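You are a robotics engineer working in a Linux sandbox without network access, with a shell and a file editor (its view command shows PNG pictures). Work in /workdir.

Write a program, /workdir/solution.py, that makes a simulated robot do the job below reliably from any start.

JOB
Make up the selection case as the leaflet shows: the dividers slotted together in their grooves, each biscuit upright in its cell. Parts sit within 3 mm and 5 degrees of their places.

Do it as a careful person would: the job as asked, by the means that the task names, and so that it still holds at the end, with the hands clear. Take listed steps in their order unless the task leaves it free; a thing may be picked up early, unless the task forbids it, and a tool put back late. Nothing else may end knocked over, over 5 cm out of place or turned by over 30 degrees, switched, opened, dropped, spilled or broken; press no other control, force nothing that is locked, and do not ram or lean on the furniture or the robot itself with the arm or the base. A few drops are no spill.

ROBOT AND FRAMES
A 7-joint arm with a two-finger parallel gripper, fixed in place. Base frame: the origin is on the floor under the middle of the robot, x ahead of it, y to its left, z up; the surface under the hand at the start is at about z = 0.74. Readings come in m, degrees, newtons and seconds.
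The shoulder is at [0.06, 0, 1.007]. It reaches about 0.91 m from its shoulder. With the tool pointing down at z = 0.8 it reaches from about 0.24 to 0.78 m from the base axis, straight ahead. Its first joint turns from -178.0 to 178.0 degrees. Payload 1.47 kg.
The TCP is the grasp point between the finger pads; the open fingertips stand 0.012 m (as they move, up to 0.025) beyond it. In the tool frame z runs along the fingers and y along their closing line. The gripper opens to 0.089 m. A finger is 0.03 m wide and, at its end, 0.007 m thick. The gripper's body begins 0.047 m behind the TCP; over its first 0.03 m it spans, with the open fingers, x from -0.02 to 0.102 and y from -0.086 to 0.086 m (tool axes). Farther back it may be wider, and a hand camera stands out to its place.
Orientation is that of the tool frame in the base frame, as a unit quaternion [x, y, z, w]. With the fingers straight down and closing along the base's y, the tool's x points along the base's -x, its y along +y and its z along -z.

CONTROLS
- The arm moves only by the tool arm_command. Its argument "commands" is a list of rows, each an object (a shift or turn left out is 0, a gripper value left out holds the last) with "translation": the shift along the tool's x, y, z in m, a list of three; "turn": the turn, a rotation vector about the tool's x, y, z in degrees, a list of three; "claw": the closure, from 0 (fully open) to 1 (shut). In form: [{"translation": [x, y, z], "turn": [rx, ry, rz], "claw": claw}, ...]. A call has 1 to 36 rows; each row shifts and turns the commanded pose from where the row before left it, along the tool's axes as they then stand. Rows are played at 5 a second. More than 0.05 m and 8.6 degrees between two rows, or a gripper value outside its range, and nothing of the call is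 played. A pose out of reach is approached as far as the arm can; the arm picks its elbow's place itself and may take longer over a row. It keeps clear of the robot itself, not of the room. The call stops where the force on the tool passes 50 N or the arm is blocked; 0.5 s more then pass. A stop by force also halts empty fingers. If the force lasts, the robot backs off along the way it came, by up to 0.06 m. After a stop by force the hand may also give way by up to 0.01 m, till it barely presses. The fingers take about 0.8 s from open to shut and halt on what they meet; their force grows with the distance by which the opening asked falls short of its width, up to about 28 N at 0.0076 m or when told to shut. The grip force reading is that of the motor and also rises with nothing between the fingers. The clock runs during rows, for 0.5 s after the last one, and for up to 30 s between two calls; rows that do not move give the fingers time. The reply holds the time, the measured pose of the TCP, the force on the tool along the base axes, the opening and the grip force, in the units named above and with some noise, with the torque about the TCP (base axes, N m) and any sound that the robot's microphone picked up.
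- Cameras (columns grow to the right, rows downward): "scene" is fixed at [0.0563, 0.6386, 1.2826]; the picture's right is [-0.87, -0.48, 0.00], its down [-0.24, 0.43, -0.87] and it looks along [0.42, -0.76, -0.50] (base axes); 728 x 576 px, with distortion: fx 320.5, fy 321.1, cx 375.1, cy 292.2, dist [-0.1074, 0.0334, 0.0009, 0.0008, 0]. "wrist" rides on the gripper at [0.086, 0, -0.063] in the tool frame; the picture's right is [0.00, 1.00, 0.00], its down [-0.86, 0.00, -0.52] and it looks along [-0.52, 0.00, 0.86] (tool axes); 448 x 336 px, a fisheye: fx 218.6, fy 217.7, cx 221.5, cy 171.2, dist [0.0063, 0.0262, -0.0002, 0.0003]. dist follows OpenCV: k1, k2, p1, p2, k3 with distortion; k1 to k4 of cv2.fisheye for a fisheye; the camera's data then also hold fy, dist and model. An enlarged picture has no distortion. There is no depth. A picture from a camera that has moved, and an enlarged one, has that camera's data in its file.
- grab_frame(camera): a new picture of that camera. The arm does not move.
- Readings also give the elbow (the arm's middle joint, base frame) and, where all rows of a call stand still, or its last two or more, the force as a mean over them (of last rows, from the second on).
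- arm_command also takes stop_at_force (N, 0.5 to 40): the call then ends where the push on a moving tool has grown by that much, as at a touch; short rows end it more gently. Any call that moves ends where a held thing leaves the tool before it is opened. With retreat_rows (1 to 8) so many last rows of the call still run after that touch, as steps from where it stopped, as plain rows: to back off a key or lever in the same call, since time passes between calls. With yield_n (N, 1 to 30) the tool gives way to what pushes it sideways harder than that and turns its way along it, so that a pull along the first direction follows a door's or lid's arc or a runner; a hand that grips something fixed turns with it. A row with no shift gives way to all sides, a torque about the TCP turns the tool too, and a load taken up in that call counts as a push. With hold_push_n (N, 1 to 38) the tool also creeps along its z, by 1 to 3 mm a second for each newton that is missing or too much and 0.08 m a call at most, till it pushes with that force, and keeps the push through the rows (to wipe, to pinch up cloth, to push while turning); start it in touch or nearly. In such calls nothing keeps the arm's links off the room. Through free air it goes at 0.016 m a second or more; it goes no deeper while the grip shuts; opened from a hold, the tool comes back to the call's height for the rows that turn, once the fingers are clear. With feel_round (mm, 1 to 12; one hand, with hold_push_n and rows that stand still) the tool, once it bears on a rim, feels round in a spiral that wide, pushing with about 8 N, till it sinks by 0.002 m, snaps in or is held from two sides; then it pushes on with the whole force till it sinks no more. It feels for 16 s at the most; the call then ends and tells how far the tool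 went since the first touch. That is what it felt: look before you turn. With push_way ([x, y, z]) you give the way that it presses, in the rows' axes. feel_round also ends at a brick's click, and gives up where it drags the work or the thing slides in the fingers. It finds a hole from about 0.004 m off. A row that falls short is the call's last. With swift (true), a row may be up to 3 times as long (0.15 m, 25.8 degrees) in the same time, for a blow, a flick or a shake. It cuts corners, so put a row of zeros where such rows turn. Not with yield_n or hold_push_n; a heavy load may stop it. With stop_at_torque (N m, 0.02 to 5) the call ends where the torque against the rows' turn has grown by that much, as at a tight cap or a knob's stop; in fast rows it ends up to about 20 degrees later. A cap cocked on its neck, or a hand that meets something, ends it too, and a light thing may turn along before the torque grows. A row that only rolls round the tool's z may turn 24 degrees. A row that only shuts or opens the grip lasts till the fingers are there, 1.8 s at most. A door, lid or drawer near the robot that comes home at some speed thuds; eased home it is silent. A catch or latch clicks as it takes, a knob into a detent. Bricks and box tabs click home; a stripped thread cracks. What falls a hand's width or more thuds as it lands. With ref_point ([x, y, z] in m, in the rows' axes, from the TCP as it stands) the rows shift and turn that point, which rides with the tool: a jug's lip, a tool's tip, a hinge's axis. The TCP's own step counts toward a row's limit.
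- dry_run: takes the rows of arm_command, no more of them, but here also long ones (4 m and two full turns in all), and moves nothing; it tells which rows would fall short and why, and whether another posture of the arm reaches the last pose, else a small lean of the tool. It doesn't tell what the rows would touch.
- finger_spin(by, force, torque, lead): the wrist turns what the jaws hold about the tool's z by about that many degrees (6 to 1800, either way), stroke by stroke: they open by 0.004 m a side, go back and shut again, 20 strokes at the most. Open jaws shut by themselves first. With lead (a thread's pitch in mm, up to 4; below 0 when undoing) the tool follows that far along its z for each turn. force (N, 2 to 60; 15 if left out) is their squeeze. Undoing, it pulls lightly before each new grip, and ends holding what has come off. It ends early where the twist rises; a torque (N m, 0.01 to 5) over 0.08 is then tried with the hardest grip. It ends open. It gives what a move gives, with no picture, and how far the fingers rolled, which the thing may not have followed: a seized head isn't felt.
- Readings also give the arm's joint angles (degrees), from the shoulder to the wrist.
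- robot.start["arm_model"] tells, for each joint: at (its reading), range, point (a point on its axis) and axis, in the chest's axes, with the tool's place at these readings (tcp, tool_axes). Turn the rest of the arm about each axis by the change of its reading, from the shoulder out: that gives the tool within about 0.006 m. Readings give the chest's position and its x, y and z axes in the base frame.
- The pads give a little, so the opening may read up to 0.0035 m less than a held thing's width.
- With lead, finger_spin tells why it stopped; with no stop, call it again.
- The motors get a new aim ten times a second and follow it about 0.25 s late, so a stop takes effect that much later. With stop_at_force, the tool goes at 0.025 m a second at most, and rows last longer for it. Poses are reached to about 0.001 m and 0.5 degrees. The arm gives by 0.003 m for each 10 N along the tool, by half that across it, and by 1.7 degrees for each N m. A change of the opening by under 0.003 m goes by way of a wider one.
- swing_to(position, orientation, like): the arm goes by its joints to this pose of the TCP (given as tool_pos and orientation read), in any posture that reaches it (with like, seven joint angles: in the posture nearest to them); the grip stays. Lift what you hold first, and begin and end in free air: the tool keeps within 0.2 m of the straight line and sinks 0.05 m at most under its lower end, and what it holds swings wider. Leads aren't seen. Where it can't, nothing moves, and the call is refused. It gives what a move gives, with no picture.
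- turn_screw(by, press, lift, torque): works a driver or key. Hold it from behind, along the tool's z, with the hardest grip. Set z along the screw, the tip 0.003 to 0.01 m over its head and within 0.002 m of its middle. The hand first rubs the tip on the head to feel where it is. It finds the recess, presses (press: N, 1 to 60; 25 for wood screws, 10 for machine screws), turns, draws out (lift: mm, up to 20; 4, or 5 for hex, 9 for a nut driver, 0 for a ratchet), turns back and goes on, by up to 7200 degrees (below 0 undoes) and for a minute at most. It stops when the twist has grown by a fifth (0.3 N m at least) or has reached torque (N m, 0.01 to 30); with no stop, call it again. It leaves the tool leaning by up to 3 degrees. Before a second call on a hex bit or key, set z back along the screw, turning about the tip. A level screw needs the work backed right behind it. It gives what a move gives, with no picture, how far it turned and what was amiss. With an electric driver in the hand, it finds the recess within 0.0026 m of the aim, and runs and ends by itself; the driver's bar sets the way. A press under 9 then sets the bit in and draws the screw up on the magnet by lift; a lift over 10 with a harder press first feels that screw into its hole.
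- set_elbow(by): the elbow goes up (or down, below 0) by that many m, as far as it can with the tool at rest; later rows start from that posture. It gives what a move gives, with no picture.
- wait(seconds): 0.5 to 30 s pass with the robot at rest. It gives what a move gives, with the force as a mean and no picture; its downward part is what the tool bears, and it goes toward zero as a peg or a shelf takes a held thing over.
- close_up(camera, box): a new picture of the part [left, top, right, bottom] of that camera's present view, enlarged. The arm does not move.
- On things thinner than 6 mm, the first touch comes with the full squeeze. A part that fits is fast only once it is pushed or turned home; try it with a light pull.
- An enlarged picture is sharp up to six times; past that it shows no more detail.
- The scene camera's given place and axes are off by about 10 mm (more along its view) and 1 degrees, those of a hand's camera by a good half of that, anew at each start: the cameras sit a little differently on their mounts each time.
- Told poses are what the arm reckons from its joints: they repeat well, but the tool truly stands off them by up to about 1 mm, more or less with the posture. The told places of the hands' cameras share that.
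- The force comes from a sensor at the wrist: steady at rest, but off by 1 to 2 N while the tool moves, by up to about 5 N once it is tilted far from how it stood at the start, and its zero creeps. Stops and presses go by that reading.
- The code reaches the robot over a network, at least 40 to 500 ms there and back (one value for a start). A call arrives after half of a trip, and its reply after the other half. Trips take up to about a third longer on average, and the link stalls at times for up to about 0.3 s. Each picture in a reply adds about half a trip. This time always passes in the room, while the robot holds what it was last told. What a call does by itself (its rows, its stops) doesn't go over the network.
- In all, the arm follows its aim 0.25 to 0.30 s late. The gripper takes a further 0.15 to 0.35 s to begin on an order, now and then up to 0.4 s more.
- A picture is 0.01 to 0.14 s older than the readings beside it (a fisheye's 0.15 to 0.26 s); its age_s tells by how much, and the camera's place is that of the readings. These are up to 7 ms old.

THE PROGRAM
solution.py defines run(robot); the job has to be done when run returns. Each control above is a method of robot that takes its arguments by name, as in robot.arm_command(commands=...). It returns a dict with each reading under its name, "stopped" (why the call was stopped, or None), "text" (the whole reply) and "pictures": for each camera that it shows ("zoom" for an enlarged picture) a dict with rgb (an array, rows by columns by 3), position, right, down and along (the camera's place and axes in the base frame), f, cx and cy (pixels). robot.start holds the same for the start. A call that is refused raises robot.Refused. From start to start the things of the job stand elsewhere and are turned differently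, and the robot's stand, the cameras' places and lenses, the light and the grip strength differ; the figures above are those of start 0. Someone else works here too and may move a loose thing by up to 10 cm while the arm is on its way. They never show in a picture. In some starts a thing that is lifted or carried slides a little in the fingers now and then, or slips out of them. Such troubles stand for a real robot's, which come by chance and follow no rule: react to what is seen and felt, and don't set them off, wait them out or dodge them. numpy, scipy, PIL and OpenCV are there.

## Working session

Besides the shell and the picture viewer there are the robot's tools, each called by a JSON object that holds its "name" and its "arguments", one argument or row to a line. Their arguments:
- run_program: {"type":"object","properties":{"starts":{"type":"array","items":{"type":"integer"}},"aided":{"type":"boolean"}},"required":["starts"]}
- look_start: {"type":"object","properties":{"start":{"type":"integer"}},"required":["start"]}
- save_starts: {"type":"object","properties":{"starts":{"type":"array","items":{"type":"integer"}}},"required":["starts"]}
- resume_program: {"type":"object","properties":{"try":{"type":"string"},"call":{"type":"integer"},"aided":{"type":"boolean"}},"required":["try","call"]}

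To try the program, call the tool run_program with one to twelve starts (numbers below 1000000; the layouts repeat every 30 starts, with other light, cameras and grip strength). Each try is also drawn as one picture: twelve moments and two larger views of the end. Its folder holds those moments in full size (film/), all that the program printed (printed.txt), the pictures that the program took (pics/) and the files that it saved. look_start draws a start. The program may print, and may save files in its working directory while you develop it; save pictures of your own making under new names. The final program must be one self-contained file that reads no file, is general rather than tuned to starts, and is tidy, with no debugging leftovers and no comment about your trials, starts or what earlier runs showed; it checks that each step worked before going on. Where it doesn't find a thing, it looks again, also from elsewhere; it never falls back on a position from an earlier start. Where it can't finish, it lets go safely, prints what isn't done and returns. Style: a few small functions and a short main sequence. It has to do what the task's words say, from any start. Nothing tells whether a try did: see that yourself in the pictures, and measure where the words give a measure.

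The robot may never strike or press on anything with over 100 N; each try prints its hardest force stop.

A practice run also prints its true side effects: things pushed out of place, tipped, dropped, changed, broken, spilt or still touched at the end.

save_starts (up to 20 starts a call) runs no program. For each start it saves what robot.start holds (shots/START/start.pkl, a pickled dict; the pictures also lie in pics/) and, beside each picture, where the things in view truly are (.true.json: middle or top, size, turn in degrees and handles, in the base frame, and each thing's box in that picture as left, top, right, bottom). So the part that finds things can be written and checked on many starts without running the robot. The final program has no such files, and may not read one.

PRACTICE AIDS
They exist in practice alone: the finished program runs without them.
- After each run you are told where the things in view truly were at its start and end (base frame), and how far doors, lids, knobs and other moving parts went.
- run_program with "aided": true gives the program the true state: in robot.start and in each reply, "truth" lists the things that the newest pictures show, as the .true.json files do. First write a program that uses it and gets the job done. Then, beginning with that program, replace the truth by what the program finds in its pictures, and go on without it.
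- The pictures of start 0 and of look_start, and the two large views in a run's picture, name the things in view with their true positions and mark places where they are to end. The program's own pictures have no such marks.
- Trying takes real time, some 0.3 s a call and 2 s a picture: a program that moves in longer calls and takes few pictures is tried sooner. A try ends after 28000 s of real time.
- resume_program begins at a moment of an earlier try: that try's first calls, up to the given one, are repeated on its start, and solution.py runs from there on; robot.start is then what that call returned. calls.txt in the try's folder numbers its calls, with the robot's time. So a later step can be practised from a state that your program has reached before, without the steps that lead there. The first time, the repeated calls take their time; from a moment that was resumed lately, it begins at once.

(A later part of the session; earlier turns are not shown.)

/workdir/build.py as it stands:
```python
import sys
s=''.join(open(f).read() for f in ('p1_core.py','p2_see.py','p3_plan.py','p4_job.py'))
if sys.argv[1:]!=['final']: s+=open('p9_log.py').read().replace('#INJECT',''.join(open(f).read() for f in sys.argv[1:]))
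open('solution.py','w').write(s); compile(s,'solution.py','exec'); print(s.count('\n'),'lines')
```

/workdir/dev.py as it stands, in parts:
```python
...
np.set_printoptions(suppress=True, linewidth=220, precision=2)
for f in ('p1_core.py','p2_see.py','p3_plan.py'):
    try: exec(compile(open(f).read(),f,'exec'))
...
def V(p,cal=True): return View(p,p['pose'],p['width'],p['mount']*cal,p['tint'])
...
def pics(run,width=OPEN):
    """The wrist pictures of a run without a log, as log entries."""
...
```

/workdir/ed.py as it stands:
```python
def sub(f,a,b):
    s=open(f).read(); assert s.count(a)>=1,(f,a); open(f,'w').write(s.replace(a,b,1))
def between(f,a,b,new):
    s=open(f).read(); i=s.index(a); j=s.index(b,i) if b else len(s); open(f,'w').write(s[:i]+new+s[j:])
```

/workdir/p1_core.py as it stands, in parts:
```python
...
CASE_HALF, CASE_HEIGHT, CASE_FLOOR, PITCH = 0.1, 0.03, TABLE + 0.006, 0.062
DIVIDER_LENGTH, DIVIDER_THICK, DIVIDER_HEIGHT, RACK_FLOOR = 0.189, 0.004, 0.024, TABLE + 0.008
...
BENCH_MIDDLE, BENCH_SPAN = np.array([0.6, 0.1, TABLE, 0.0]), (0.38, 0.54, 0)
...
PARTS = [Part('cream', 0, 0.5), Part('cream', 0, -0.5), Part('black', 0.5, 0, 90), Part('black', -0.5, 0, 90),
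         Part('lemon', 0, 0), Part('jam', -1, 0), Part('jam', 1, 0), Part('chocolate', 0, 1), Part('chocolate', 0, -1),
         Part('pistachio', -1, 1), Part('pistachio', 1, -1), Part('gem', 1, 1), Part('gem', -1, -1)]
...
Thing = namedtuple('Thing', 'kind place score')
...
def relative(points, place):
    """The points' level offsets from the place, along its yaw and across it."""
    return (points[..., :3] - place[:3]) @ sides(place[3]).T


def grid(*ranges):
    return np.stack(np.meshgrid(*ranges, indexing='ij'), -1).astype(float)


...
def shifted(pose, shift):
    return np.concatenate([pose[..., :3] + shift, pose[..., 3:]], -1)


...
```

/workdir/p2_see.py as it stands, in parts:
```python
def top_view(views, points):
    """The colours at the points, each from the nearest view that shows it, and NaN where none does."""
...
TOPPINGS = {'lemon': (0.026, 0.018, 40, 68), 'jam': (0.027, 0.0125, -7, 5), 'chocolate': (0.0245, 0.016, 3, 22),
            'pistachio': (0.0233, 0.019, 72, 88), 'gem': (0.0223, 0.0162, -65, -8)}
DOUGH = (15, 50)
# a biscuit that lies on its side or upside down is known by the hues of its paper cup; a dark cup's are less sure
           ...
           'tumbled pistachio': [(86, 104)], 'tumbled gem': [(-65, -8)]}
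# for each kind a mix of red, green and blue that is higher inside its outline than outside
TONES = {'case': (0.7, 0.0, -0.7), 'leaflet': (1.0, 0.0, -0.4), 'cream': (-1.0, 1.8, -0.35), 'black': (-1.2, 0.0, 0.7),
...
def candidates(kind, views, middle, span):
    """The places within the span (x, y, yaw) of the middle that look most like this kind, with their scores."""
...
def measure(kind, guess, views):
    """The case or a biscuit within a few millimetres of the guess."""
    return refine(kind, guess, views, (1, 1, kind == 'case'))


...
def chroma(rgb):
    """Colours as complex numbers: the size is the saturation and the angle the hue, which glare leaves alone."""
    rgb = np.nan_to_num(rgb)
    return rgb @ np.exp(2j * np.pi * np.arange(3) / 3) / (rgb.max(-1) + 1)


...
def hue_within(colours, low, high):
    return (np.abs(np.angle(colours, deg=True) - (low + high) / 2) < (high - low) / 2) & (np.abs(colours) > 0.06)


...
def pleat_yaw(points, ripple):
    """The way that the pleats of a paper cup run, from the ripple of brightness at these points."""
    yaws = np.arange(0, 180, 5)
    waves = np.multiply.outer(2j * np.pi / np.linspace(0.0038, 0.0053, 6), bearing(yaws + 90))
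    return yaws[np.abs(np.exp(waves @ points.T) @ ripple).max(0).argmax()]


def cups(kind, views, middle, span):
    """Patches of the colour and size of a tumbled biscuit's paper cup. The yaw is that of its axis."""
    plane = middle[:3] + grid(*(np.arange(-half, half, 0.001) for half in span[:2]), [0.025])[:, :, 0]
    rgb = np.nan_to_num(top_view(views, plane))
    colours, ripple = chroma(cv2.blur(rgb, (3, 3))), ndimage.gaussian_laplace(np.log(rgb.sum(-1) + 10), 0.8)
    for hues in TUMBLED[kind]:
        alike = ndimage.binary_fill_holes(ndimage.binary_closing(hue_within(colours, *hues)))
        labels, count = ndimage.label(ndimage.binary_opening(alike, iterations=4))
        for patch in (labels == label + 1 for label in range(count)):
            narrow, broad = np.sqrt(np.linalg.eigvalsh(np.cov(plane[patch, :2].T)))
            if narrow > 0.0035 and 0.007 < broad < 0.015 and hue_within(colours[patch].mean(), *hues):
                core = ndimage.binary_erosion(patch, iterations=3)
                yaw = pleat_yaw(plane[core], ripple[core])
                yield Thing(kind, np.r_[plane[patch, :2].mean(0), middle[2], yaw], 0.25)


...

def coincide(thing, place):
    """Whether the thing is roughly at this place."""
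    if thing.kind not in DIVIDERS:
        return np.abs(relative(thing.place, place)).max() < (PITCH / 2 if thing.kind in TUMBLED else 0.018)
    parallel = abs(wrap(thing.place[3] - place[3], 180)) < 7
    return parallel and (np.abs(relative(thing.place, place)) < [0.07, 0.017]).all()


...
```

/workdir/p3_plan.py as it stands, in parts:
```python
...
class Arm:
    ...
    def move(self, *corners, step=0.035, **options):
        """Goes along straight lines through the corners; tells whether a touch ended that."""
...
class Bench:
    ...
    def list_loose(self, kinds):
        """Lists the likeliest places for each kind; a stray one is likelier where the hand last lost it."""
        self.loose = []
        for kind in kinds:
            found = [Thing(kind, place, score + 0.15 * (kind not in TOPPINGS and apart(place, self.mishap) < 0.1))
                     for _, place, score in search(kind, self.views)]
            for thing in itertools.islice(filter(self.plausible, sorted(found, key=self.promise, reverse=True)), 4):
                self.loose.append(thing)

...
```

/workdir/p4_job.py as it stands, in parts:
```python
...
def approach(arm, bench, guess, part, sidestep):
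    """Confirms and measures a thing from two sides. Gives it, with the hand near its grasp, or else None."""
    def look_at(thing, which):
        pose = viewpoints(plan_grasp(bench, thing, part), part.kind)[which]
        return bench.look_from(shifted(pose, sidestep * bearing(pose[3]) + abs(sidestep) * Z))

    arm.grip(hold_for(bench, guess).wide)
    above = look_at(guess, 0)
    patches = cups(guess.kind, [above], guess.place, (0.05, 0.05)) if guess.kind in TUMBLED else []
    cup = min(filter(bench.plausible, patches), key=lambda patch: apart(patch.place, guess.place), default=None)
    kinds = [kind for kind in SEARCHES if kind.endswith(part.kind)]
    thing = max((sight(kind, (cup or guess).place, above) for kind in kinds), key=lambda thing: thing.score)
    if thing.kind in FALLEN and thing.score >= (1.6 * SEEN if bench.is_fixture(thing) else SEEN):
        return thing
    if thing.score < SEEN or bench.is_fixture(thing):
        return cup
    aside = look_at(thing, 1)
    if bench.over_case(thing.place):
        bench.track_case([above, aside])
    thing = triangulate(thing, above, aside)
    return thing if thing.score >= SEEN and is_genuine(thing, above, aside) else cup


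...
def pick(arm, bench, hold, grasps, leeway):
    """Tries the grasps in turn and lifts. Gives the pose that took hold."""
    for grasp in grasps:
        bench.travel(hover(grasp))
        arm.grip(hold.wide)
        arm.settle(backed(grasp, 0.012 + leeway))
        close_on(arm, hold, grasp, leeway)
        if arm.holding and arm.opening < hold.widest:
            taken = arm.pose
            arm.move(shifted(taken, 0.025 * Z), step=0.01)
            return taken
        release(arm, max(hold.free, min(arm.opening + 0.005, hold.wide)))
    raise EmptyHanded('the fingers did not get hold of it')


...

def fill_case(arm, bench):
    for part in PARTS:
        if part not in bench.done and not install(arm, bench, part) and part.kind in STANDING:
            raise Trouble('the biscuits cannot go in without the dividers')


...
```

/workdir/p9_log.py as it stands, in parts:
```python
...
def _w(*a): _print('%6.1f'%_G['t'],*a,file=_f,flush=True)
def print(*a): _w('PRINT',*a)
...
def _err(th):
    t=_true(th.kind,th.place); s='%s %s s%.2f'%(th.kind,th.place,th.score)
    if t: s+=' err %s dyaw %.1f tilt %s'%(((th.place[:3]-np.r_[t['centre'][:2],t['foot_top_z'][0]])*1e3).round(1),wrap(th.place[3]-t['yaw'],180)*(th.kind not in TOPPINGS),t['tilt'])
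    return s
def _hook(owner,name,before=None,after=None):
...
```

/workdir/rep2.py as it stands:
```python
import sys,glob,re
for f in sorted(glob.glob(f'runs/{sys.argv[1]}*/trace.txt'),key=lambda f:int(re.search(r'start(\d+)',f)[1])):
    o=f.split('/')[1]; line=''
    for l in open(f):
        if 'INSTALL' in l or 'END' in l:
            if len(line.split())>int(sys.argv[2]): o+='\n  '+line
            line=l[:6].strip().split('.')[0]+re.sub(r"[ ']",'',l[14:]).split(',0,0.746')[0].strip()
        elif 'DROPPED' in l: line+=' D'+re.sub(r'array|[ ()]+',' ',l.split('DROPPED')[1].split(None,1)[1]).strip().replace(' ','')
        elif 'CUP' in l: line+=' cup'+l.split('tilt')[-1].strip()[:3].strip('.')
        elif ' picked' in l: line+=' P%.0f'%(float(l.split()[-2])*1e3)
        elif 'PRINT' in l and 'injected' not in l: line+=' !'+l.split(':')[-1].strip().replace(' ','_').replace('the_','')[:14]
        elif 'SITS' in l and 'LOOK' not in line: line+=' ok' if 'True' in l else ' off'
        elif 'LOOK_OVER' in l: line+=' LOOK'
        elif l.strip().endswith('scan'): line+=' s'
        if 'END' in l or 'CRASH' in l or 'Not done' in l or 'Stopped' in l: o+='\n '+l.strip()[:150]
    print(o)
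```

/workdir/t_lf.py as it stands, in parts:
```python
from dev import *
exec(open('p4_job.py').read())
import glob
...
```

View /tmp/a.png

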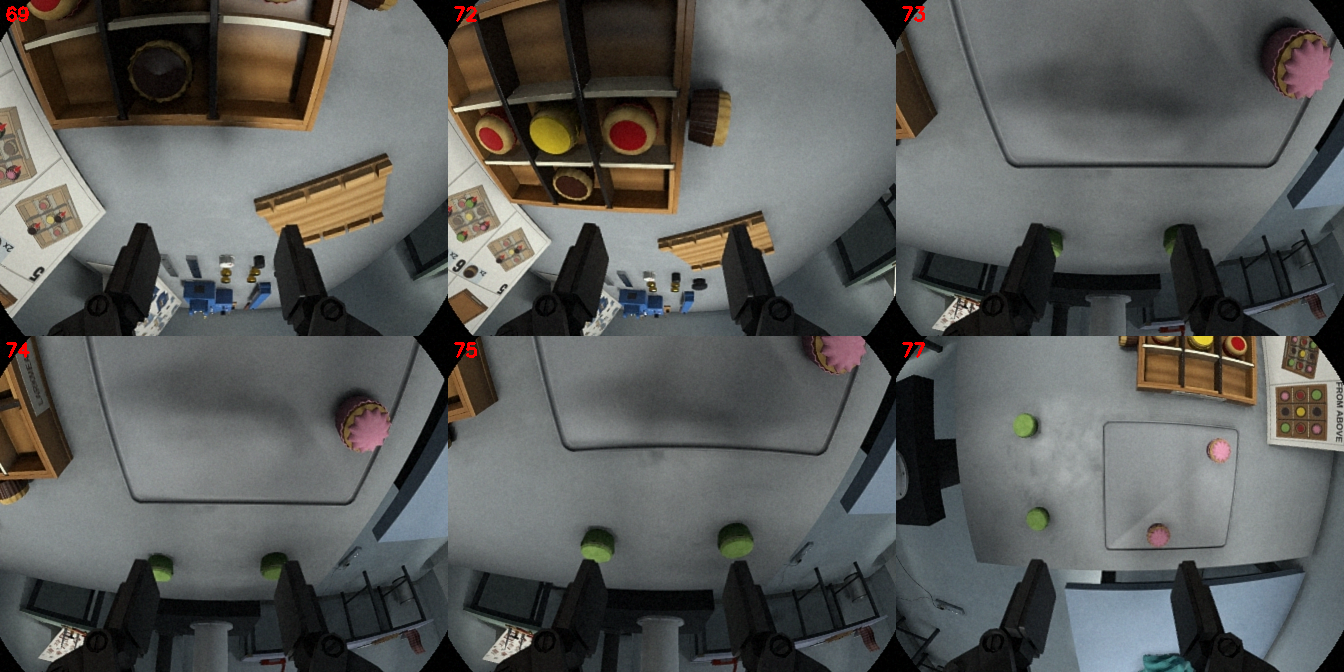

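```bash
cd /workdir && cat inj_bis.py inj_drop.py; cat > e5.py <<'EOF'
from ed import *
between('p2_see.py',"DOUGH = (15, 50)","# for each kind a mix",
"""DOUGH, WOOD = (15, 50), (22, 35)
# a biscuit that lies on its side or upside down is known by the hues of its paper cup
TUMBLED = {'tumbled lemon': (42, 56), 'tumbled jam': (-7, 8), 'tumbled chocolate': (7, 27),
           'tumbled pistachio': (86, 104), 'tumbled gem': (-65, -8)}
""")
between('p2_see.py',"def cups(","def coincide(",
'''def cups(kind, views, middle, span, case):
    """Patches of the colour and size of a tumbled biscuit's paper cup. The yaw is that of its axis."""
    plane = middle[:3] + grid(*(np.arange(-half, half, 0.001) for half in span[:2]), [0.025])[:, :, 0]
    rgb = np.nan_to_num(top_view(views, plane))
    colours, ripple = chroma(cv2.blur(rgb, (3, 3))), ndimage.gaussian_laplace(np.log(rgb.sum(-1) + 10), 0.8)
    wooden = hue_within(colours, *WOOD) & (np.abs(relative(plane, case)).max(-1) < CASE_HALF + 0.003)
    alike = ndimage.binary_fill_holes(ndimage.binary_closing(hue_within(colours, *TUMBLED[kind]) & ~wooden))
    labels, count = ndimage.label(ndimage.binary_opening(alike, iterations=4))
    for patch in (labels == label + 1 for label in range(count)):
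        narrow, broad = np.sqrt(np.linalg.eigvalsh(np.cov(plane[patch, :2].T)))
        if narrow > 0.0032 and 0.007 < broad < 0.015 and hue_within(colours[patch].mean(), *TUMBLED[kind]):
            core = ndimage.binary_erosion(patch, iterations=3)
            yield Thing(kind, np.r_[plane[patch, :2].mean(0), middle[2], pleat_yaw(plane[core], ripple[core])], 0.25)


def search(kind, views, case):
    """Places on the table that look like this kind. Dividers may lie high, so each view is searched alone."""
    middle = shifted(BENCH_MIDDLE, 0.002 * Z)
    if kind in TUMBLED:
        found = [cups(kind, views, middle, BENCH_SPAN, case)]
    elif kind in TOPPINGS:
        found = [candidates(kind, views, middle, BENCH_SPAN)]
    else:
        found = [candidates(kind, [view], np.r_[middle[0], view.eye[1], RACK_FLOOR, 0], (0.3, 0.15, 90))
                 for view in views]
    return [thing for things in found for thing in itertools.islice(things, 40)]


''')
sub('p3_plan.py',"search(kind, self.views)]","search(kind, self.views, self.case)]")
sub('p4_job.py',"(0.05, 0.05)) if guess.kind","(0.05, 0.05), bench.case) if guess.kind")
sub('p4_job.py',"""        if arm.holding and arm.opening < hold.widest:
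            taken = arm.pose
            arm.move(shifted(taken, 0.025 * Z), step=0.01)
            return taken
""","""        taken = arm.pose
        if arm.holding and arm.opening < hold.widest:
            arm.move(shifted(taken, 0.025 * Z), step=0.01)
            if arm.holding:
                return taken
""")
sub('p4_job.py',"""def fill_case(arm, bench):
    for part in PARTS:
""",'''def fill_case(arm, bench):
    """Takes the leaflet's steps in their order, and then once more those that did not succeed."""
    for part in 2 * PARTS:
''')
EOF
python3 e5.py; cat > t_q.py <<'EOF'
from dev import *
L=pics('058_start6018',0.06); ims=[]
g=np.array([0.616,0.202,0.742,0]); case=np.array([0.733,0.206,0.74,-2])
for idx in ([62,63,64,65],[72],[76,77,78,79],[83,84,85,86],[89,90,91,92],[101]):
    views=[V(L[i]) for i in idx]; c=measure('case',case,views).place
    print(idx,c*1e3,[t.place*[1e3,1e3,1,1] for t in cups('tumbled chocolate',views,g,(0.26,0.26),c)])
EOF
python3 t_q.py
```

```text
_DROP=TOPPINGS; _SEED=1
_hook(_g,"approach",after=lambda r,*a:r and r.kind in TUMBLED and _w("  top_to_left CUP",_err(r)))
_rng=None; _play=Arm.play; _G['drop']=None; _G['dropped']=set()
def _after_grip(r,arm,opening):
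    global _rng
    _rng=_rng or np.random.default_rng(int(arm.robot.start['pictures']['wrist']['rgb'].sum())+_SEED)
    p=_G.get('part')
    if _G['tag'].endswith('/pick') and arm.holding and p not in _G['dropped'] and p.kind in _DROP:
        _G['dropped'].add(p); _G['drop']=int(_rng.integers(2,14))
_hook(Arm,'grip',after=_after_grip)
def _play2(arm,rows,**o):
    k=_G['drop']
    if k is None: return _play(arm,rows,**o)
    if k>=len(rows)-2 and _G['tag'].endswith('/pick'):
        _G['drop']=k-(len(rows)-2); return _play(arm,rows,**o)
    k=min(k,len(rows)-1); _G['drop']=None; rows=[dict(r) for r in rows[:k+3]]; rows[k]['claw']=1-(arm.opening+0.007)/OPEN
    _play(arm,rows+[{},{}]); _play(arm,[{'claw':1-arm.asked/OPEN}]); arm.look()
    t=_true(_G['part'].kind,arm.pose); _w('DROPPED',k,t and (t['centre'],t['yaw'],t['tilt'],t['foot_top_z']))
    raise Trouble('injected drop')
Arm.play=_play2
[62, 63, 64, 65] [  730.6    203.18   740.   -1950.  ] [array([620.56, 198.73,   0.74, 175.  ]), array([736.44, 266.97,   0.74, 175.  ])]
[72] [  732.67   216.72   740.   -2150.  ] [array([619.94, 202.68,   0.74, 170.  ]), array([744.41, 281.24,   0.74,  60.  ])]
[76, 77, 78, 79] [  733.45   204.68   740.   -3000.  ] [array([622.4 , 198.74,   0.74,  10.  ]), array([739.58, 267.49,   0.74, 160.  ])]
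[83, 84, 85, 86] [  736.68   202.57   740.   -3150.  ] [array([625.97, 198.49,   0.74,   5.  ]), array([753.31,  16.25,   0.74,  85.  ]), array([776.54, 204.07,   0.74,  25.  ])]
[89, 90, 91, 92] [  737.19   205.75   740.   -2550.  ] [array([627.13, 196.26,   0.74,   0.  ]), array([756.35,  14.19,   0.74, 145.  ]), array([774.  , 198.98,   0.74,  90.  ])]
[101] [  730.43   203.99   740.   -2500.  ] [array([618.83, 205.41,   0.74, 175.  ])]
```

```bash
cd /workdir && sed -i "s/if _G\['tag'\].endswith('\/pick') and arm.holding and p not/if _G['tag'].endswith('\/close_on') and arm.holding and p not/; s/_rng.integers(2,14)/_rng.integers(*_ROWS)/" inj_drop.py && cat > inj_bis.py <<'EOF'
_DROP=TOPPINGS; _SEED=1; _ROWS=(5,15); _G['n']=0
_hook(_g,"approach",after=lambda r,*a:r and r.kind in TUMBLED and _w("  top_to_left CUP",len(_G['log'])-1,_err(r)))
_hook(_g,"is_occupied",after=lambda r,*a:_w("PRINT FELT:",'felt%d'%r))
_hook(_g,'install',before=lambda *a,**k:_G.update(n=0))
def _count(*a):
    _G['n']+=1
    if _G['n']>12: raise RuntimeError('too many attempts')
_hook(_g,'find',before=_count)
EOF
cat inj_div.py; sed -i "s/_w('DROPPED',k,t and (t\['centre'\],t\['yaw'\],t\['tilt'\],t\['foot_top_z'\]))/_w('DROPPED',k,t and ((relative(np.array(t['centre']),_G['bench'].case)*1e3).round(),t['tilt'],round((t['centre'][2]-.746)*1e3)))/" inj_drop.py; python3 build.py inj_bis.py inj_drop.py;  awk 'length>120{print FILENAME": "FNR}' p[1-4]_*.py
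```

```text
_DROP=STANDING; _SEED=0; del PARTS[4:]
1346 lines
```

{"name": "run_program", "arguments": {
  "starts": [6018,528,529,530,531,532,533,534],
  "aided": true
}}

```text
start 6018: the program ran to its end; ended at 817 s after 426 calls; force stops 0; side effects: none; picture: runs/059_start6018/film.png
truly, at the start (base frame, m): selection case middle [0.732, 0.205, 0.755], turned -2.0 degrees; cream divider middle [0.504, 0.419, 0.76], turned -61.0 degrees; cream divider middle [0.539, 0.438, 0.76], turned -61.0 degrees; black divider middle [0.574, 0.458, 0.76], turned -61.0 degrees; black divider middle [0.609, 0.477, 0.76], turned -61.0 degrees; iced gem middle [0.67, -0.129, 0.757], turned 1.0 degrees; chocolate cup middle [0.687, 0.013, 0.757], turned -65.0 degrees; pistachio macaron middle [0.463, -0.1, 0.754], turned 55.0 degrees; jam drop middle [0.487, -0.185, 0.754], turned -81.0 degrees; lemon round middle [0.732, -0.055, 0.757], turned 64.0 degrees; jam drop middle [0.667, -0.187, 0.754], turned 81.0 degrees; pistachio macaron middle [0.451, 0.059, 0.754], turned 164.0 degrees; chocolate cup middle [0.466, 0.187, 0.754], turned -15.0 degrees; iced gem middle [0.766, 0.018, 0.757], turned 26.0 degrees; baking tray middle [0.693, -0.052, 0.744], turned -90.0 degrees
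truly, at the end (base frame, m): selection case middle [0.73, 0.205, 0.755], turned -2.0 degrees; cream divider middle [0.732, 0.236, 0.758], turned -2.0 degrees; cream divider middle [0.73, 0.174, 0.758], turned -2.0 degrees; black divider middle [0.699, 0.206, 0.758], turned -92.0 degrees; black divider middle [0.761, 0.204, 0.758], turned -92.0 degrees; iced gem middle [0.667, 0.145, 0.759], turned -1.0 degrees; chocolate cup middle [0.733, 0.266, 0.759], turned 23.0 degrees; pistachio macaron middle [0.791, 0.142, 0.759], turned -47.0 degrees; jam drop middle [0.793, 0.204, 0.759], turned -136.0 degrees; lemon round middle [0.73, 0.205, 0.759], turned 61.0 degrees; jam drop middle [0.668, 0.207, 0.759], turned 77.0 degrees; pistachio macaron middle [0.671, 0.269, 0.759], turned 165.0 degrees; chocolate cup middle [0.728, 0.143, 0.759], turned -14.0 degrees; iced gem middle [0.795, 0.264, 0.759], turned 102.0 degrees; baking tray middle [0.693, -0.052, 0.744], turned -90.0 degrees

start 528: the program ran to its end; ended at 615 s after 367 calls; force stops 0; side effects: none; picture: runs/059_start528/film.png
truly, at the start (base frame, m): selection case middle [0.732, 0.205, 0.755], turned -2.0 degrees; cream divider middle [0.504, 0.419, 0.76], turned -61.0 degrees; cream divider middle [0.539, 0.438, 0.76], turned -61.0 degrees; black divider middle [0.574, 0.458, 0.76], turned -61.0 degrees; black divider middle [0.609, 0.477, 0.76], turned -61.0 degrees; iced gem middle [0.67, -0.129, 0.757], turned 1.0 degrees; chocolate cup middle [0.687, 0.013, 0.757], turned -65.0 degrees; pistachio macaron middle [0.463, -0.1, 0.754], turned 55.0 degrees; jam drop middle [0.487, -0.185, 0.754], turned -81.0 degrees; lemon round middle [0.732, -0.055, 0.757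], turned 64.0 degrees; jam drop middle [0.667, -0.187, 0.754], turned 81.0 degrees; pistachio macaron middle [0.451, 0.059, 0.754], turned 164.0 degrees; chocolate cup middle [0.466, 0.187, 0.754], turned -15.0 degrees; iced gem middle [0.766, 0.018, 0.757], turned 26.0 degrees; divider rack middle [0.556, 0.448, 0.748], turned -61.0 degrees
truly, at the end (base frame, m): selection case middle [0.73, 0.205, 0.755], turned -2.0 degrees; cream divider middle [0.731, 0.237, 0.758], turned -2.0 degrees; cream divider middle [0.729, 0.174, 0.758], turned -2.0 degrees; black divider middle [0.699, 0.207, 0.758], turned -92.0 degrees; black divider middle [0.761, 0.204, 0.758], turned -92.0 degrees; iced gem middle [0.666, 0.145, 0.759], turned -1.0 degrees; chocolate cup middle [0.733, 0.268, 0.759], turned 24.0 degrees; pistachio macaron middle [0.791, 0.141, 0.759], turned 143.0 degrees; jam drop middle [0.792, 0.204, 0.759], turned 8.0 degrees; lemon round middle [0.729, 0.205, 0.759], turned 61.0 degrees; jam drop middle [0.668, 0.207, 0.759], turned 78.0 degrees; pistachio macaron middle [0.67, 0.269, 0.759], turned 163.0 degrees; chocolate cup middle [0.728, 0.143, 0.759], turned -16.0 degrees; iced gem middle [0.793, 0.264, 0.759], turned 103.0 degrees; baking tray middle [0.693, -0.052, 0.744], turned -90.0 degrees

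start 529: the program ran to its end; ended at 716 s after 439 calls; force stops 0; side effects: none; picture: runs/059_start529/film.png
truly, at the start (base frame, m): selection case middle [0.655, 0.183, 0.755], turned -91.0 degrees; cream divider middle [0.477, 0.394, 0.76], turned -75.0 degrees; cream divider middle [0.516, 0.405, 0.76], turned -75.0 degrees; black divider middle [0.555, 0.415, 0.76], turned -75.0 degrees; black divider middle [0.593, 0.426, 0.76], turned -75.0 degrees; iced gem middle [0.716, -0.052, 0.757], turned 90.0 degrees; chocolate cup middle [0.394, 0.038, 0.754], turned -122.0 degrees; pistachio macaron middle [0.645, -0.075, 0.757], turned 178.0 degrees; jam drop middle [0.445, -0.137, 0.754], turned 105.0 degrees; lemon round middle [0.916, -0.049, 0.754], turned 177.0 degrees; jam drop middle [0.503, 0.184, 0.754], turned -17.0 degrees; pistachio macaron middle [0.823, -0.132, 0.754], turned -28.0 degrees; chocolate cup middle [0.707, 0.035, 0.757], turned -124.0 degrees; iced gem middle [0.599, 0.013, 0.757], turned -10.0 degrees; baking tray middle [0.643, -0.052, 0.744], turned -90.0 degrees
truly, at the end (base frame, m): selection case middle [0.655, 0.183, 0.755], turned -91.0 degrees; cream divider middle [0.623, 0.183, 0.758], turned 89.0 degrees; cream divider middle [0.686, 0.182, 0.758], turned -91.0 degrees; black divider middle [0.655, 0.213, 0.758], turned 179.0 degrees; black divider middle [0.654, 0.152, 0.758], turned -1.0 degrees; iced gem middle [0.716, 0.12, 0.759], turned 89.0 degrees; chocolate cup middle [0.717, 0.181, 0.759], turned -124.0 degrees; pistachio macaron middle [0.591, 0.123, 0.759], turned 177.0 degrees; jam drop middle [0.652, 0.121, 0.759], turned 103.0 degrees; lemon round middle [0.654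, 0.183, 0.759], turned 175.0 degrees; jam drop middle [0.656, 0.245, 0.759], turned -15.0 degrees; pistachio macaron middle [0.717, 0.244, 0.759], turned 52.0 degrees; chocolate cup middle [0.592, 0.184, 0.759], turned -125.0 degrees; iced gem middle [0.593, 0.247, 0.759], turned -12.0 degrees; baking tray middle [0.643, -0.052, 0.744], turned -90.0 degrees

start 530: the program ran to its end; ended at 538 s after 368 calls; force stops 0; side effects: none; picture: runs/059_start530/film.png
truly, at the start (base frame, m): selection case middle [0.662, 0.183, 0.755], turned -88.0 degrees; cream divider middle [0.528, 0.5, 0.76], turned -128.0 degrees; cream divider middle [0.56, 0.476, 0.76], turned -128.0 degrees; black divider middle [0.592, 0.452, 0.76], turned -128.0 degrees; black divider middle [0.624, 0.427, 0.76], turned -128.0 degrees; iced gem middle [0.377, 0.025, 0.754], turned 137.0 degrees; chocolate cup middle [0.461, 0.043, 0.754], turned -131.0 degrees; pistachio macaron middle [0.733, 0.001, 0.757], turned -144.0 degrees; jam drop middle [0.384, -0.096, 0.754], turned 1.0 degrees; lemon round middle [0.703, -0.189, 0.754], turned 54.0 degrees; jam drop middle [0.869, -0.067, 0.754], turned -75.0 degrees; pistachio macaron middle [0.608, -0.126, 0.757], turned 130.0 degrees; chocolate cup middle [0.567, 0.008, 0.757], turned -70.0 degrees; iced gem middle [0.66, 0.033, 0.757], turned -75.0 degrees; divider rack middle [0.576, 0.464, 0.748], turned -128.0 degrees
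truly, at the end (base frame, m): selection case middle [0.661, 0.183, 0.755], turned -88.0 degrees; cream divider middle [0.63, 0.182, 0.758], turned -88.0 degrees; cream divider middle [0.693, 0.184, 0.758], turned -88.0 degrees; black divider middle [0.662, 0.151, 0.758], turned -178.0 degrees; black divider middle [0.66, 0.213, 0.758], turned -178.0 degrees; iced gem middle [0.725, 0.122, 0.759], turned 139.0 degrees; chocolate cup middle [0.723, 0.185, 0.759], turned -129.0 degrees; pistachio macaron middle [0.723, 0.246, 0.759], turned -144.0 degrees; jam drop middle [0.659, 0.244, 0.759], turned 4.0 degrees; lemon round middle [0.661, 0.183, 0.759], turned 136.0 degrees; jam drop middle [0.663, 0.12, 0.759], turned -29.0 degrees; pistachio macaron middle [0.602, 0.118, 0.759], turned 131.0 degrees; chocolate cup middle [0.599, 0.181, 0.759], turned -69.0 degrees; iced gem middle [0.598, 0.242, 0.759], turned -4.0 degrees; baking tray middle [0.643, -0.052, 0.744], turned -90.0 degrees

start 531: the program ran to its end; ended at 486 s after 330 calls; force stops 0; side effects: none; picture: runs/059_start531/film.png
truly, at the start (base frame, m): selection case middle [0.615, 0.259, 0.755], turned -97.0 degrees; cream divider middle [0.44, 0.54, 0.76], turned -123.0 degrees; cream divider middle [0.474, 0.519, 0.76], turned -123.0 degrees; black divider middle [0.508, 0.497, 0.76], turned -123.0 degrees; black divider middle [0.541, 0.475, 0.76], turned -123.0 degrees; iced gem middle [0.65, -0.045, 0.757], turned -174.0 degrees; chocolate cup middle [0.443, -0.08, 0.754], turned 141.0 degrees; pistachio macaron middle [0.593, -0.134, 0.754], turned 112.0 degrees; jam drop middle [0.577, -0.06, 0.757], turned 138.0 degrees; lemon round middle [0.588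, 0.047, 0.757], turned 139.0 degrees; jam drop middle [0.393, 0.218, 0.754], turned -145.0 degrees; pistachio macaron middle [0.317, 0.153, 0.754], turned 92.0 degrees; chocolate cup middle [0.775, -0.136, 0.754], turned 91.0 degrees; iced gem middle [0.449, 0.312, 0.754], turned -124.0 degrees; baking tray middle [0.593, -0.002, 0.744], turned -90.0 degrees
truly, at the end (base frame, m): selection case middle [0.615, 0.259, 0.755], turned -97.0 degrees; cream divider middle [0.584, 0.263, 0.758], turned -97.0 degrees; cream divider middle [0.646, 0.256, 0.758], turned -97.0 degrees; black divider middle [0.619, 0.29, 0.758], turned 173.0 degrees; black divider middle [0.611, 0.229, 0.758], turned 173.0 degrees; iced gem middle [0.561, 0.328, 0.759], turned -179.0 degrees; chocolate cup middle [0.677, 0.252, 0.759], turned 135.0 degrees; pistachio macaron middle [0.546, 0.206, 0.759], turned 104.0 degrees; jam drop middle [0.623, 0.322, 0.759], turned 132.0 degrees; lemon round middle [0.616, 0.26, 0.759], turned 133.0 degrees; jam drop middle [0.608, 0.198, 0.759], turned -153.0 degrees; pistachio macaron middle [0.684, 0.314, 0.759], turned 91.0 degrees; chocolate cup middle [0.555, 0.267, 0.759], turned 46.0 degrees; iced gem middle [0.67, 0.191, 0.759], turned -131.0 degrees; baking tray middle [0.593, -0.002, 0.744], turned -90.0 degrees

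start 532: the program ran to its end; ended at 653 s after 381 calls; force stops 0; side effects: none; picture: runs/059_start532/film.png
truly, at the start (base frame, m): selection case middle [0.635, 0.26, 0.755], turned -88.0 degrees; cream divider middle [0.506, 0.489, 0.76], turned -84.0 degrees; cream divider middle [0.546, 0.493, 0.76], turned -84.0 degrees; black divider middle [0.586, 0.497, 0.76], turned -84.0 degrees; black divider middle [0.626, 0.501, 0.76], turned -84.0 degrees; iced gem middle [0.688, 0.038, 0.757], turned 43.0 degrees; chocolate cup middle [0.379, 0.135, 0.754], turned 81.0 degrees; pistachio macaron middle [0.366, 0.027, 0.754], turned -42.0 degrees; jam drop middle [0.318, -0.058, 0.754], turned -156.0 degrees; lemon round middle [0.855, -0.044, 0.754], turned -12.0 degrees; jam drop middle [0.417, 0.301, 0.754], turned -3.0 degrees; pistachio macaron middle [0.585, 0.07, 0.757], turned 107.0 degrees; chocolate cup middle [0.568, -0.004, 0.757], turned -114.0 degrees; iced gem middle [0.437, 0.241, 0.754], turned 99.0 degrees; baking tray middle [0.593, -0.002, 0.744], turned -90.0 degrees
truly, at the end (base frame, m): selection case middle [0.635, 0.26, 0.755], turned -88.0 degrees; cream divider middle [0.605, 0.259, 0.758], turned -88.0 degrees; cream divider middle [0.667, 0.261, 0.758], turned -88.0 degrees; black divider middle [0.636, 0.229, 0.758], turned 2.0 degrees; black divider middle [0.634, 0.291, 0.758], turned -178.0 degrees; iced gem middle [0.7, 0.2, 0.759], turned 44.0 degrees; chocolate cup middle [0.697, 0.261, 0.759], turned 81.0 degrees; pistachio macaron middle [0.695, 0.323, 0.759], turned -142.0 degrees; jam drop middle [0.637, 0.198, 0.759], turned -154.0 degrees; lemon round middle [0.637, 0.261,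 0.759], turned 38.0 degrees; jam drop middle [0.633, 0.322, 0.759], turned -3.0 degrees; pistachio macaron middle [0.576, 0.196, 0.759], turned 108.0 degrees; chocolate cup middle [0.572, 0.258, 0.759], turned -113.0 degrees; iced gem middle [0.571, 0.32, 0.759], turned 102.0 degrees; baking tray middle [0.593, -0.002, 0.744], turned -90.0 degrees

start 533: the program ran to its end; ended at 730 s after 409 calls; force stops 0; side effects: none; picture: runs/059_start533/film.png
truly, at the start (base frame, m): selection case middle [0.611, 0.159, 0.755], turned -94.0 degrees; cream divider middle [0.478, 0.407, 0.76], turned -107.0 degrees; cream divider middle [0.516, 0.395, 0.76], turned -107.0 degrees; black divider middle [0.555, 0.383, 0.76], turned -107.0 degrees; black divider middle [0.593, 0.372, 0.76], turned -107.0 degrees; iced gem middle [0.594, -0.101, 0.757], turned 66.0 degrees; chocolate cup middle [0.435, 0.196, 0.754], turned -37.0 degrees; pistachio macaron middle [0.405, -0.073, 0.754], turned 57.0 degrees; jam drop middle [0.646, -0.169, 0.757], turned -44.0 degrees; lemon round middle [0.308, -0.033, 0.754], turned -157.0 degrees; jam drop middle [0.839, -0.062, 0.754], turned 121.0 degrees; pistachio macaron middle [0.401, 0.097, 0.754], turned 32.0 degrees; chocolate cup middle [0.757, -0.205, 0.754], turned -140.0 degrees; iced gem middle [0.429, -0.149, 0.754], turned 64.0 degrees; baking tray middle [0.593, -0.102, 0.744], turned -90.0 degrees
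truly, at the end (base frame, m): selection case middle [0.608, 0.16, 0.755], turned -94.0 degrees; cream divider middle [0.577, 0.162, 0.758], turned -94.0 degrees; cream divider middle [0.639, 0.158, 0.758], turned -94.0 degrees; black divider middle [0.61, 0.19, 0.758], turned 176.0 degrees; black divider middle [0.606, 0.129, 0.758], turned 177.0 degrees; iced gem middle [0.549, 0.226, 0.759], turned 56.0 degrees; chocolate cup middle [0.67, 0.155, 0.759], turned -38.0 degrees; pistachio macaron middle [0.675, 0.218, 0.759], turned 52.0 degrees; jam drop middle [0.605, 0.098, 0.759], turned -48.0 degrees; lemon round middle [0.608, 0.16, 0.759], turned -161.0 degrees; jam drop middle [0.612, 0.222, 0.759], turned 166.0 degrees; pistachio macaron middle [0.542, 0.102, 0.759], turned 30.0 degrees; chocolate cup middle [0.545, 0.164, 0.759], turned -83.0 degrees; iced gem middle [0.666, 0.094, 0.759], turned 60.0 degrees; baking tray middle [0.593, -0.102, 0.744], turned -90.0 degrees

start 534: the program ran to its end; ended at 514 s after 332 calls; force stops 0; side effects: none; picture: runs/059_start534/film.png
truly, at the start (base frame, m): selection case middle [0.606, 0.156, 0.755], turned -91.0 degrees; cream divider middle [0.556, 0.406, 0.76], turned -90.0 degrees; cream divider middle [0.596, 0.406, 0.76], turned -90.0 degrees; black divider middle [0.636, 0.406, 0.76], turned -90.0 degrees; black divider middle [0.676, 0.407, 0.76], turned -90.0 degrees; iced gem middle [0.553, -0.017, 0.757], turned -157.0 degrees; chocolate cup middle [0.63, -0.163, 0.757], turned -17.0 degrees; pistachio macaron middle [0.357, -0.107, 0.754], turned -45.0 degrees; jam drop middle [0.826, -0.2, 0.754], turned -32.0 degrees; lemon round middle [0.633, -0.25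, 0.754], turned 67.0 degrees; jam drop middle [0.518, -0.118, 0.757], turned -167.0 degrees; pistachio macaron middle [0.327, 0.0, 0.754], turned 21.0 degrees; chocolate cup middle [0.396, 0.136, 0.754], turned 104.0 degrees; iced gem middle [0.753, -0.136, 0.754], turned 84.0 degrees; baking tray middle [0.593, -0.102, 0.744], turned -90.0 degrees
truly, at the end (base frame, m): selection case middle [0.605, 0.156, 0.755], turned -91.0 degrees; cream divider middle [0.574, 0.157, 0.758], turned -91.0 degrees; cream divider middle [0.636, 0.156, 0.758], turned -91.0 degrees; black divider middle [0.605, 0.125, 0.758], turned -1.0 degrees; black divider middle [0.606, 0.187, 0.758], turned 179.0 degrees; iced gem middle [0.545, 0.219, 0.759], turned -158.0 degrees; chocolate cup middle [0.543, 0.157, 0.759], turned -16.0 degrees; pistachio macaron middle [0.668, 0.217, 0.759], turned -46.0 degrees; jam drop middle [0.604, 0.093, 0.759], turned -82.0 degrees; lemon round middle [0.605, 0.157, 0.759], turned 66.0 degrees; jam drop middle [0.605, 0.219, 0.759], turned -169.0 degrees; pistachio macaron middle [0.543, 0.095, 0.759], turned 19.0 degrees; chocolate cup middle [0.667, 0.155, 0.759], turned 102.0 degrees; iced gem middle [0.667, 0.092, 0.759], turned 81.0 degrees; baking tray middle [0.593, -0.102, 0.744], turned -90.0 degrees
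```

```bash
cd /workdir && grep -c DROPPED runs/059*/trace.txt | tr '\n' ' '; python3 rep2.py 059 5 | cut -c1-200; sed -i "s/close_on/pick/" inj_drop.py; python3 build.py inj_bis.py inj_drop.py
```

```text
runs/059_start528/trace.txt:0 runs/059_start529/trace.txt:0 runs/059_start530/trace.txt:0 runs/059_start531/trace.txt:0 runs/059_start532/trace.txt:0 runs/059_start533/trace.txt:0 runs/059_start534/trace.txt:0 runs/059_start6018/trace.txt:0 059_start528
 614.3 END [1.  0.1 0.1 0.9 1.  0.2 1.2 1.3 0.2 0.2 1.2 1.4 0.2] tilt 1.0 cpu 13
059_start529
  25(cream,0,0.5 P4 !held_thing_lef s P24 ok P4 ok P4 ok
 715.8 END [1.1 0.5 1.1 0.5 1.  1.9 0.1 1.  0.9 1.3 1.1 1.4 0.1] tilt 0.0 cpu 39
059_start530
 537.5 END [0.1 1.  1.  1.  0.  1.1 1.  0.2 0.2 1.2 2.5 1.4 1.2] tilt 0.0 cpu 13
059_start531
 486.3 END [0.3 0.8 0.3 0.8 1.4 0.8 1.5 1.6 0.7 1.  1.  0.1 1.5] tilt 0.0 cpu 13
059_start532
 652.0 END [1.  1.  0.1 0.1 2.2 0.2 0.2 1.1 1.2 0.8 1.1 0.2 0.9] tilt 0.0 cpu 14
059_start533
  194(lemon,0,0 P40 !held_thing_lef s P40 ok
  514(pistachio,1,-1 P39 !held_thing_lef s P39 off P36 ok
 729.7 END [0.2 0.2 0.9 0.2 0.  1.3 0.4 1.2 0.7 0.5 1.  1.5 0.5] tilt 0.0 cpu 25
059_start534
 513.8 END [0.5 0.5 0.5 0.5 1.  1.  1.5 0.1 0.1 1.1 0.1 0.9 1.4] tilt 0.0 cpu 13
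059_start6018
  293(jam,1,0 P39 !held_thing_lef s P39 !held_thing_lef s !felt0 P40 ok
  621(pistachio,1,-1 P39 !held_thing_lef s P40 ok
 816.6 END [0.9 1.1 0.1 0.1 0.  0.2 1.6 1.3 0.2 0.8 1.6 1.2 1.1] tilt 1.0 cpu 33
1346 lines
```

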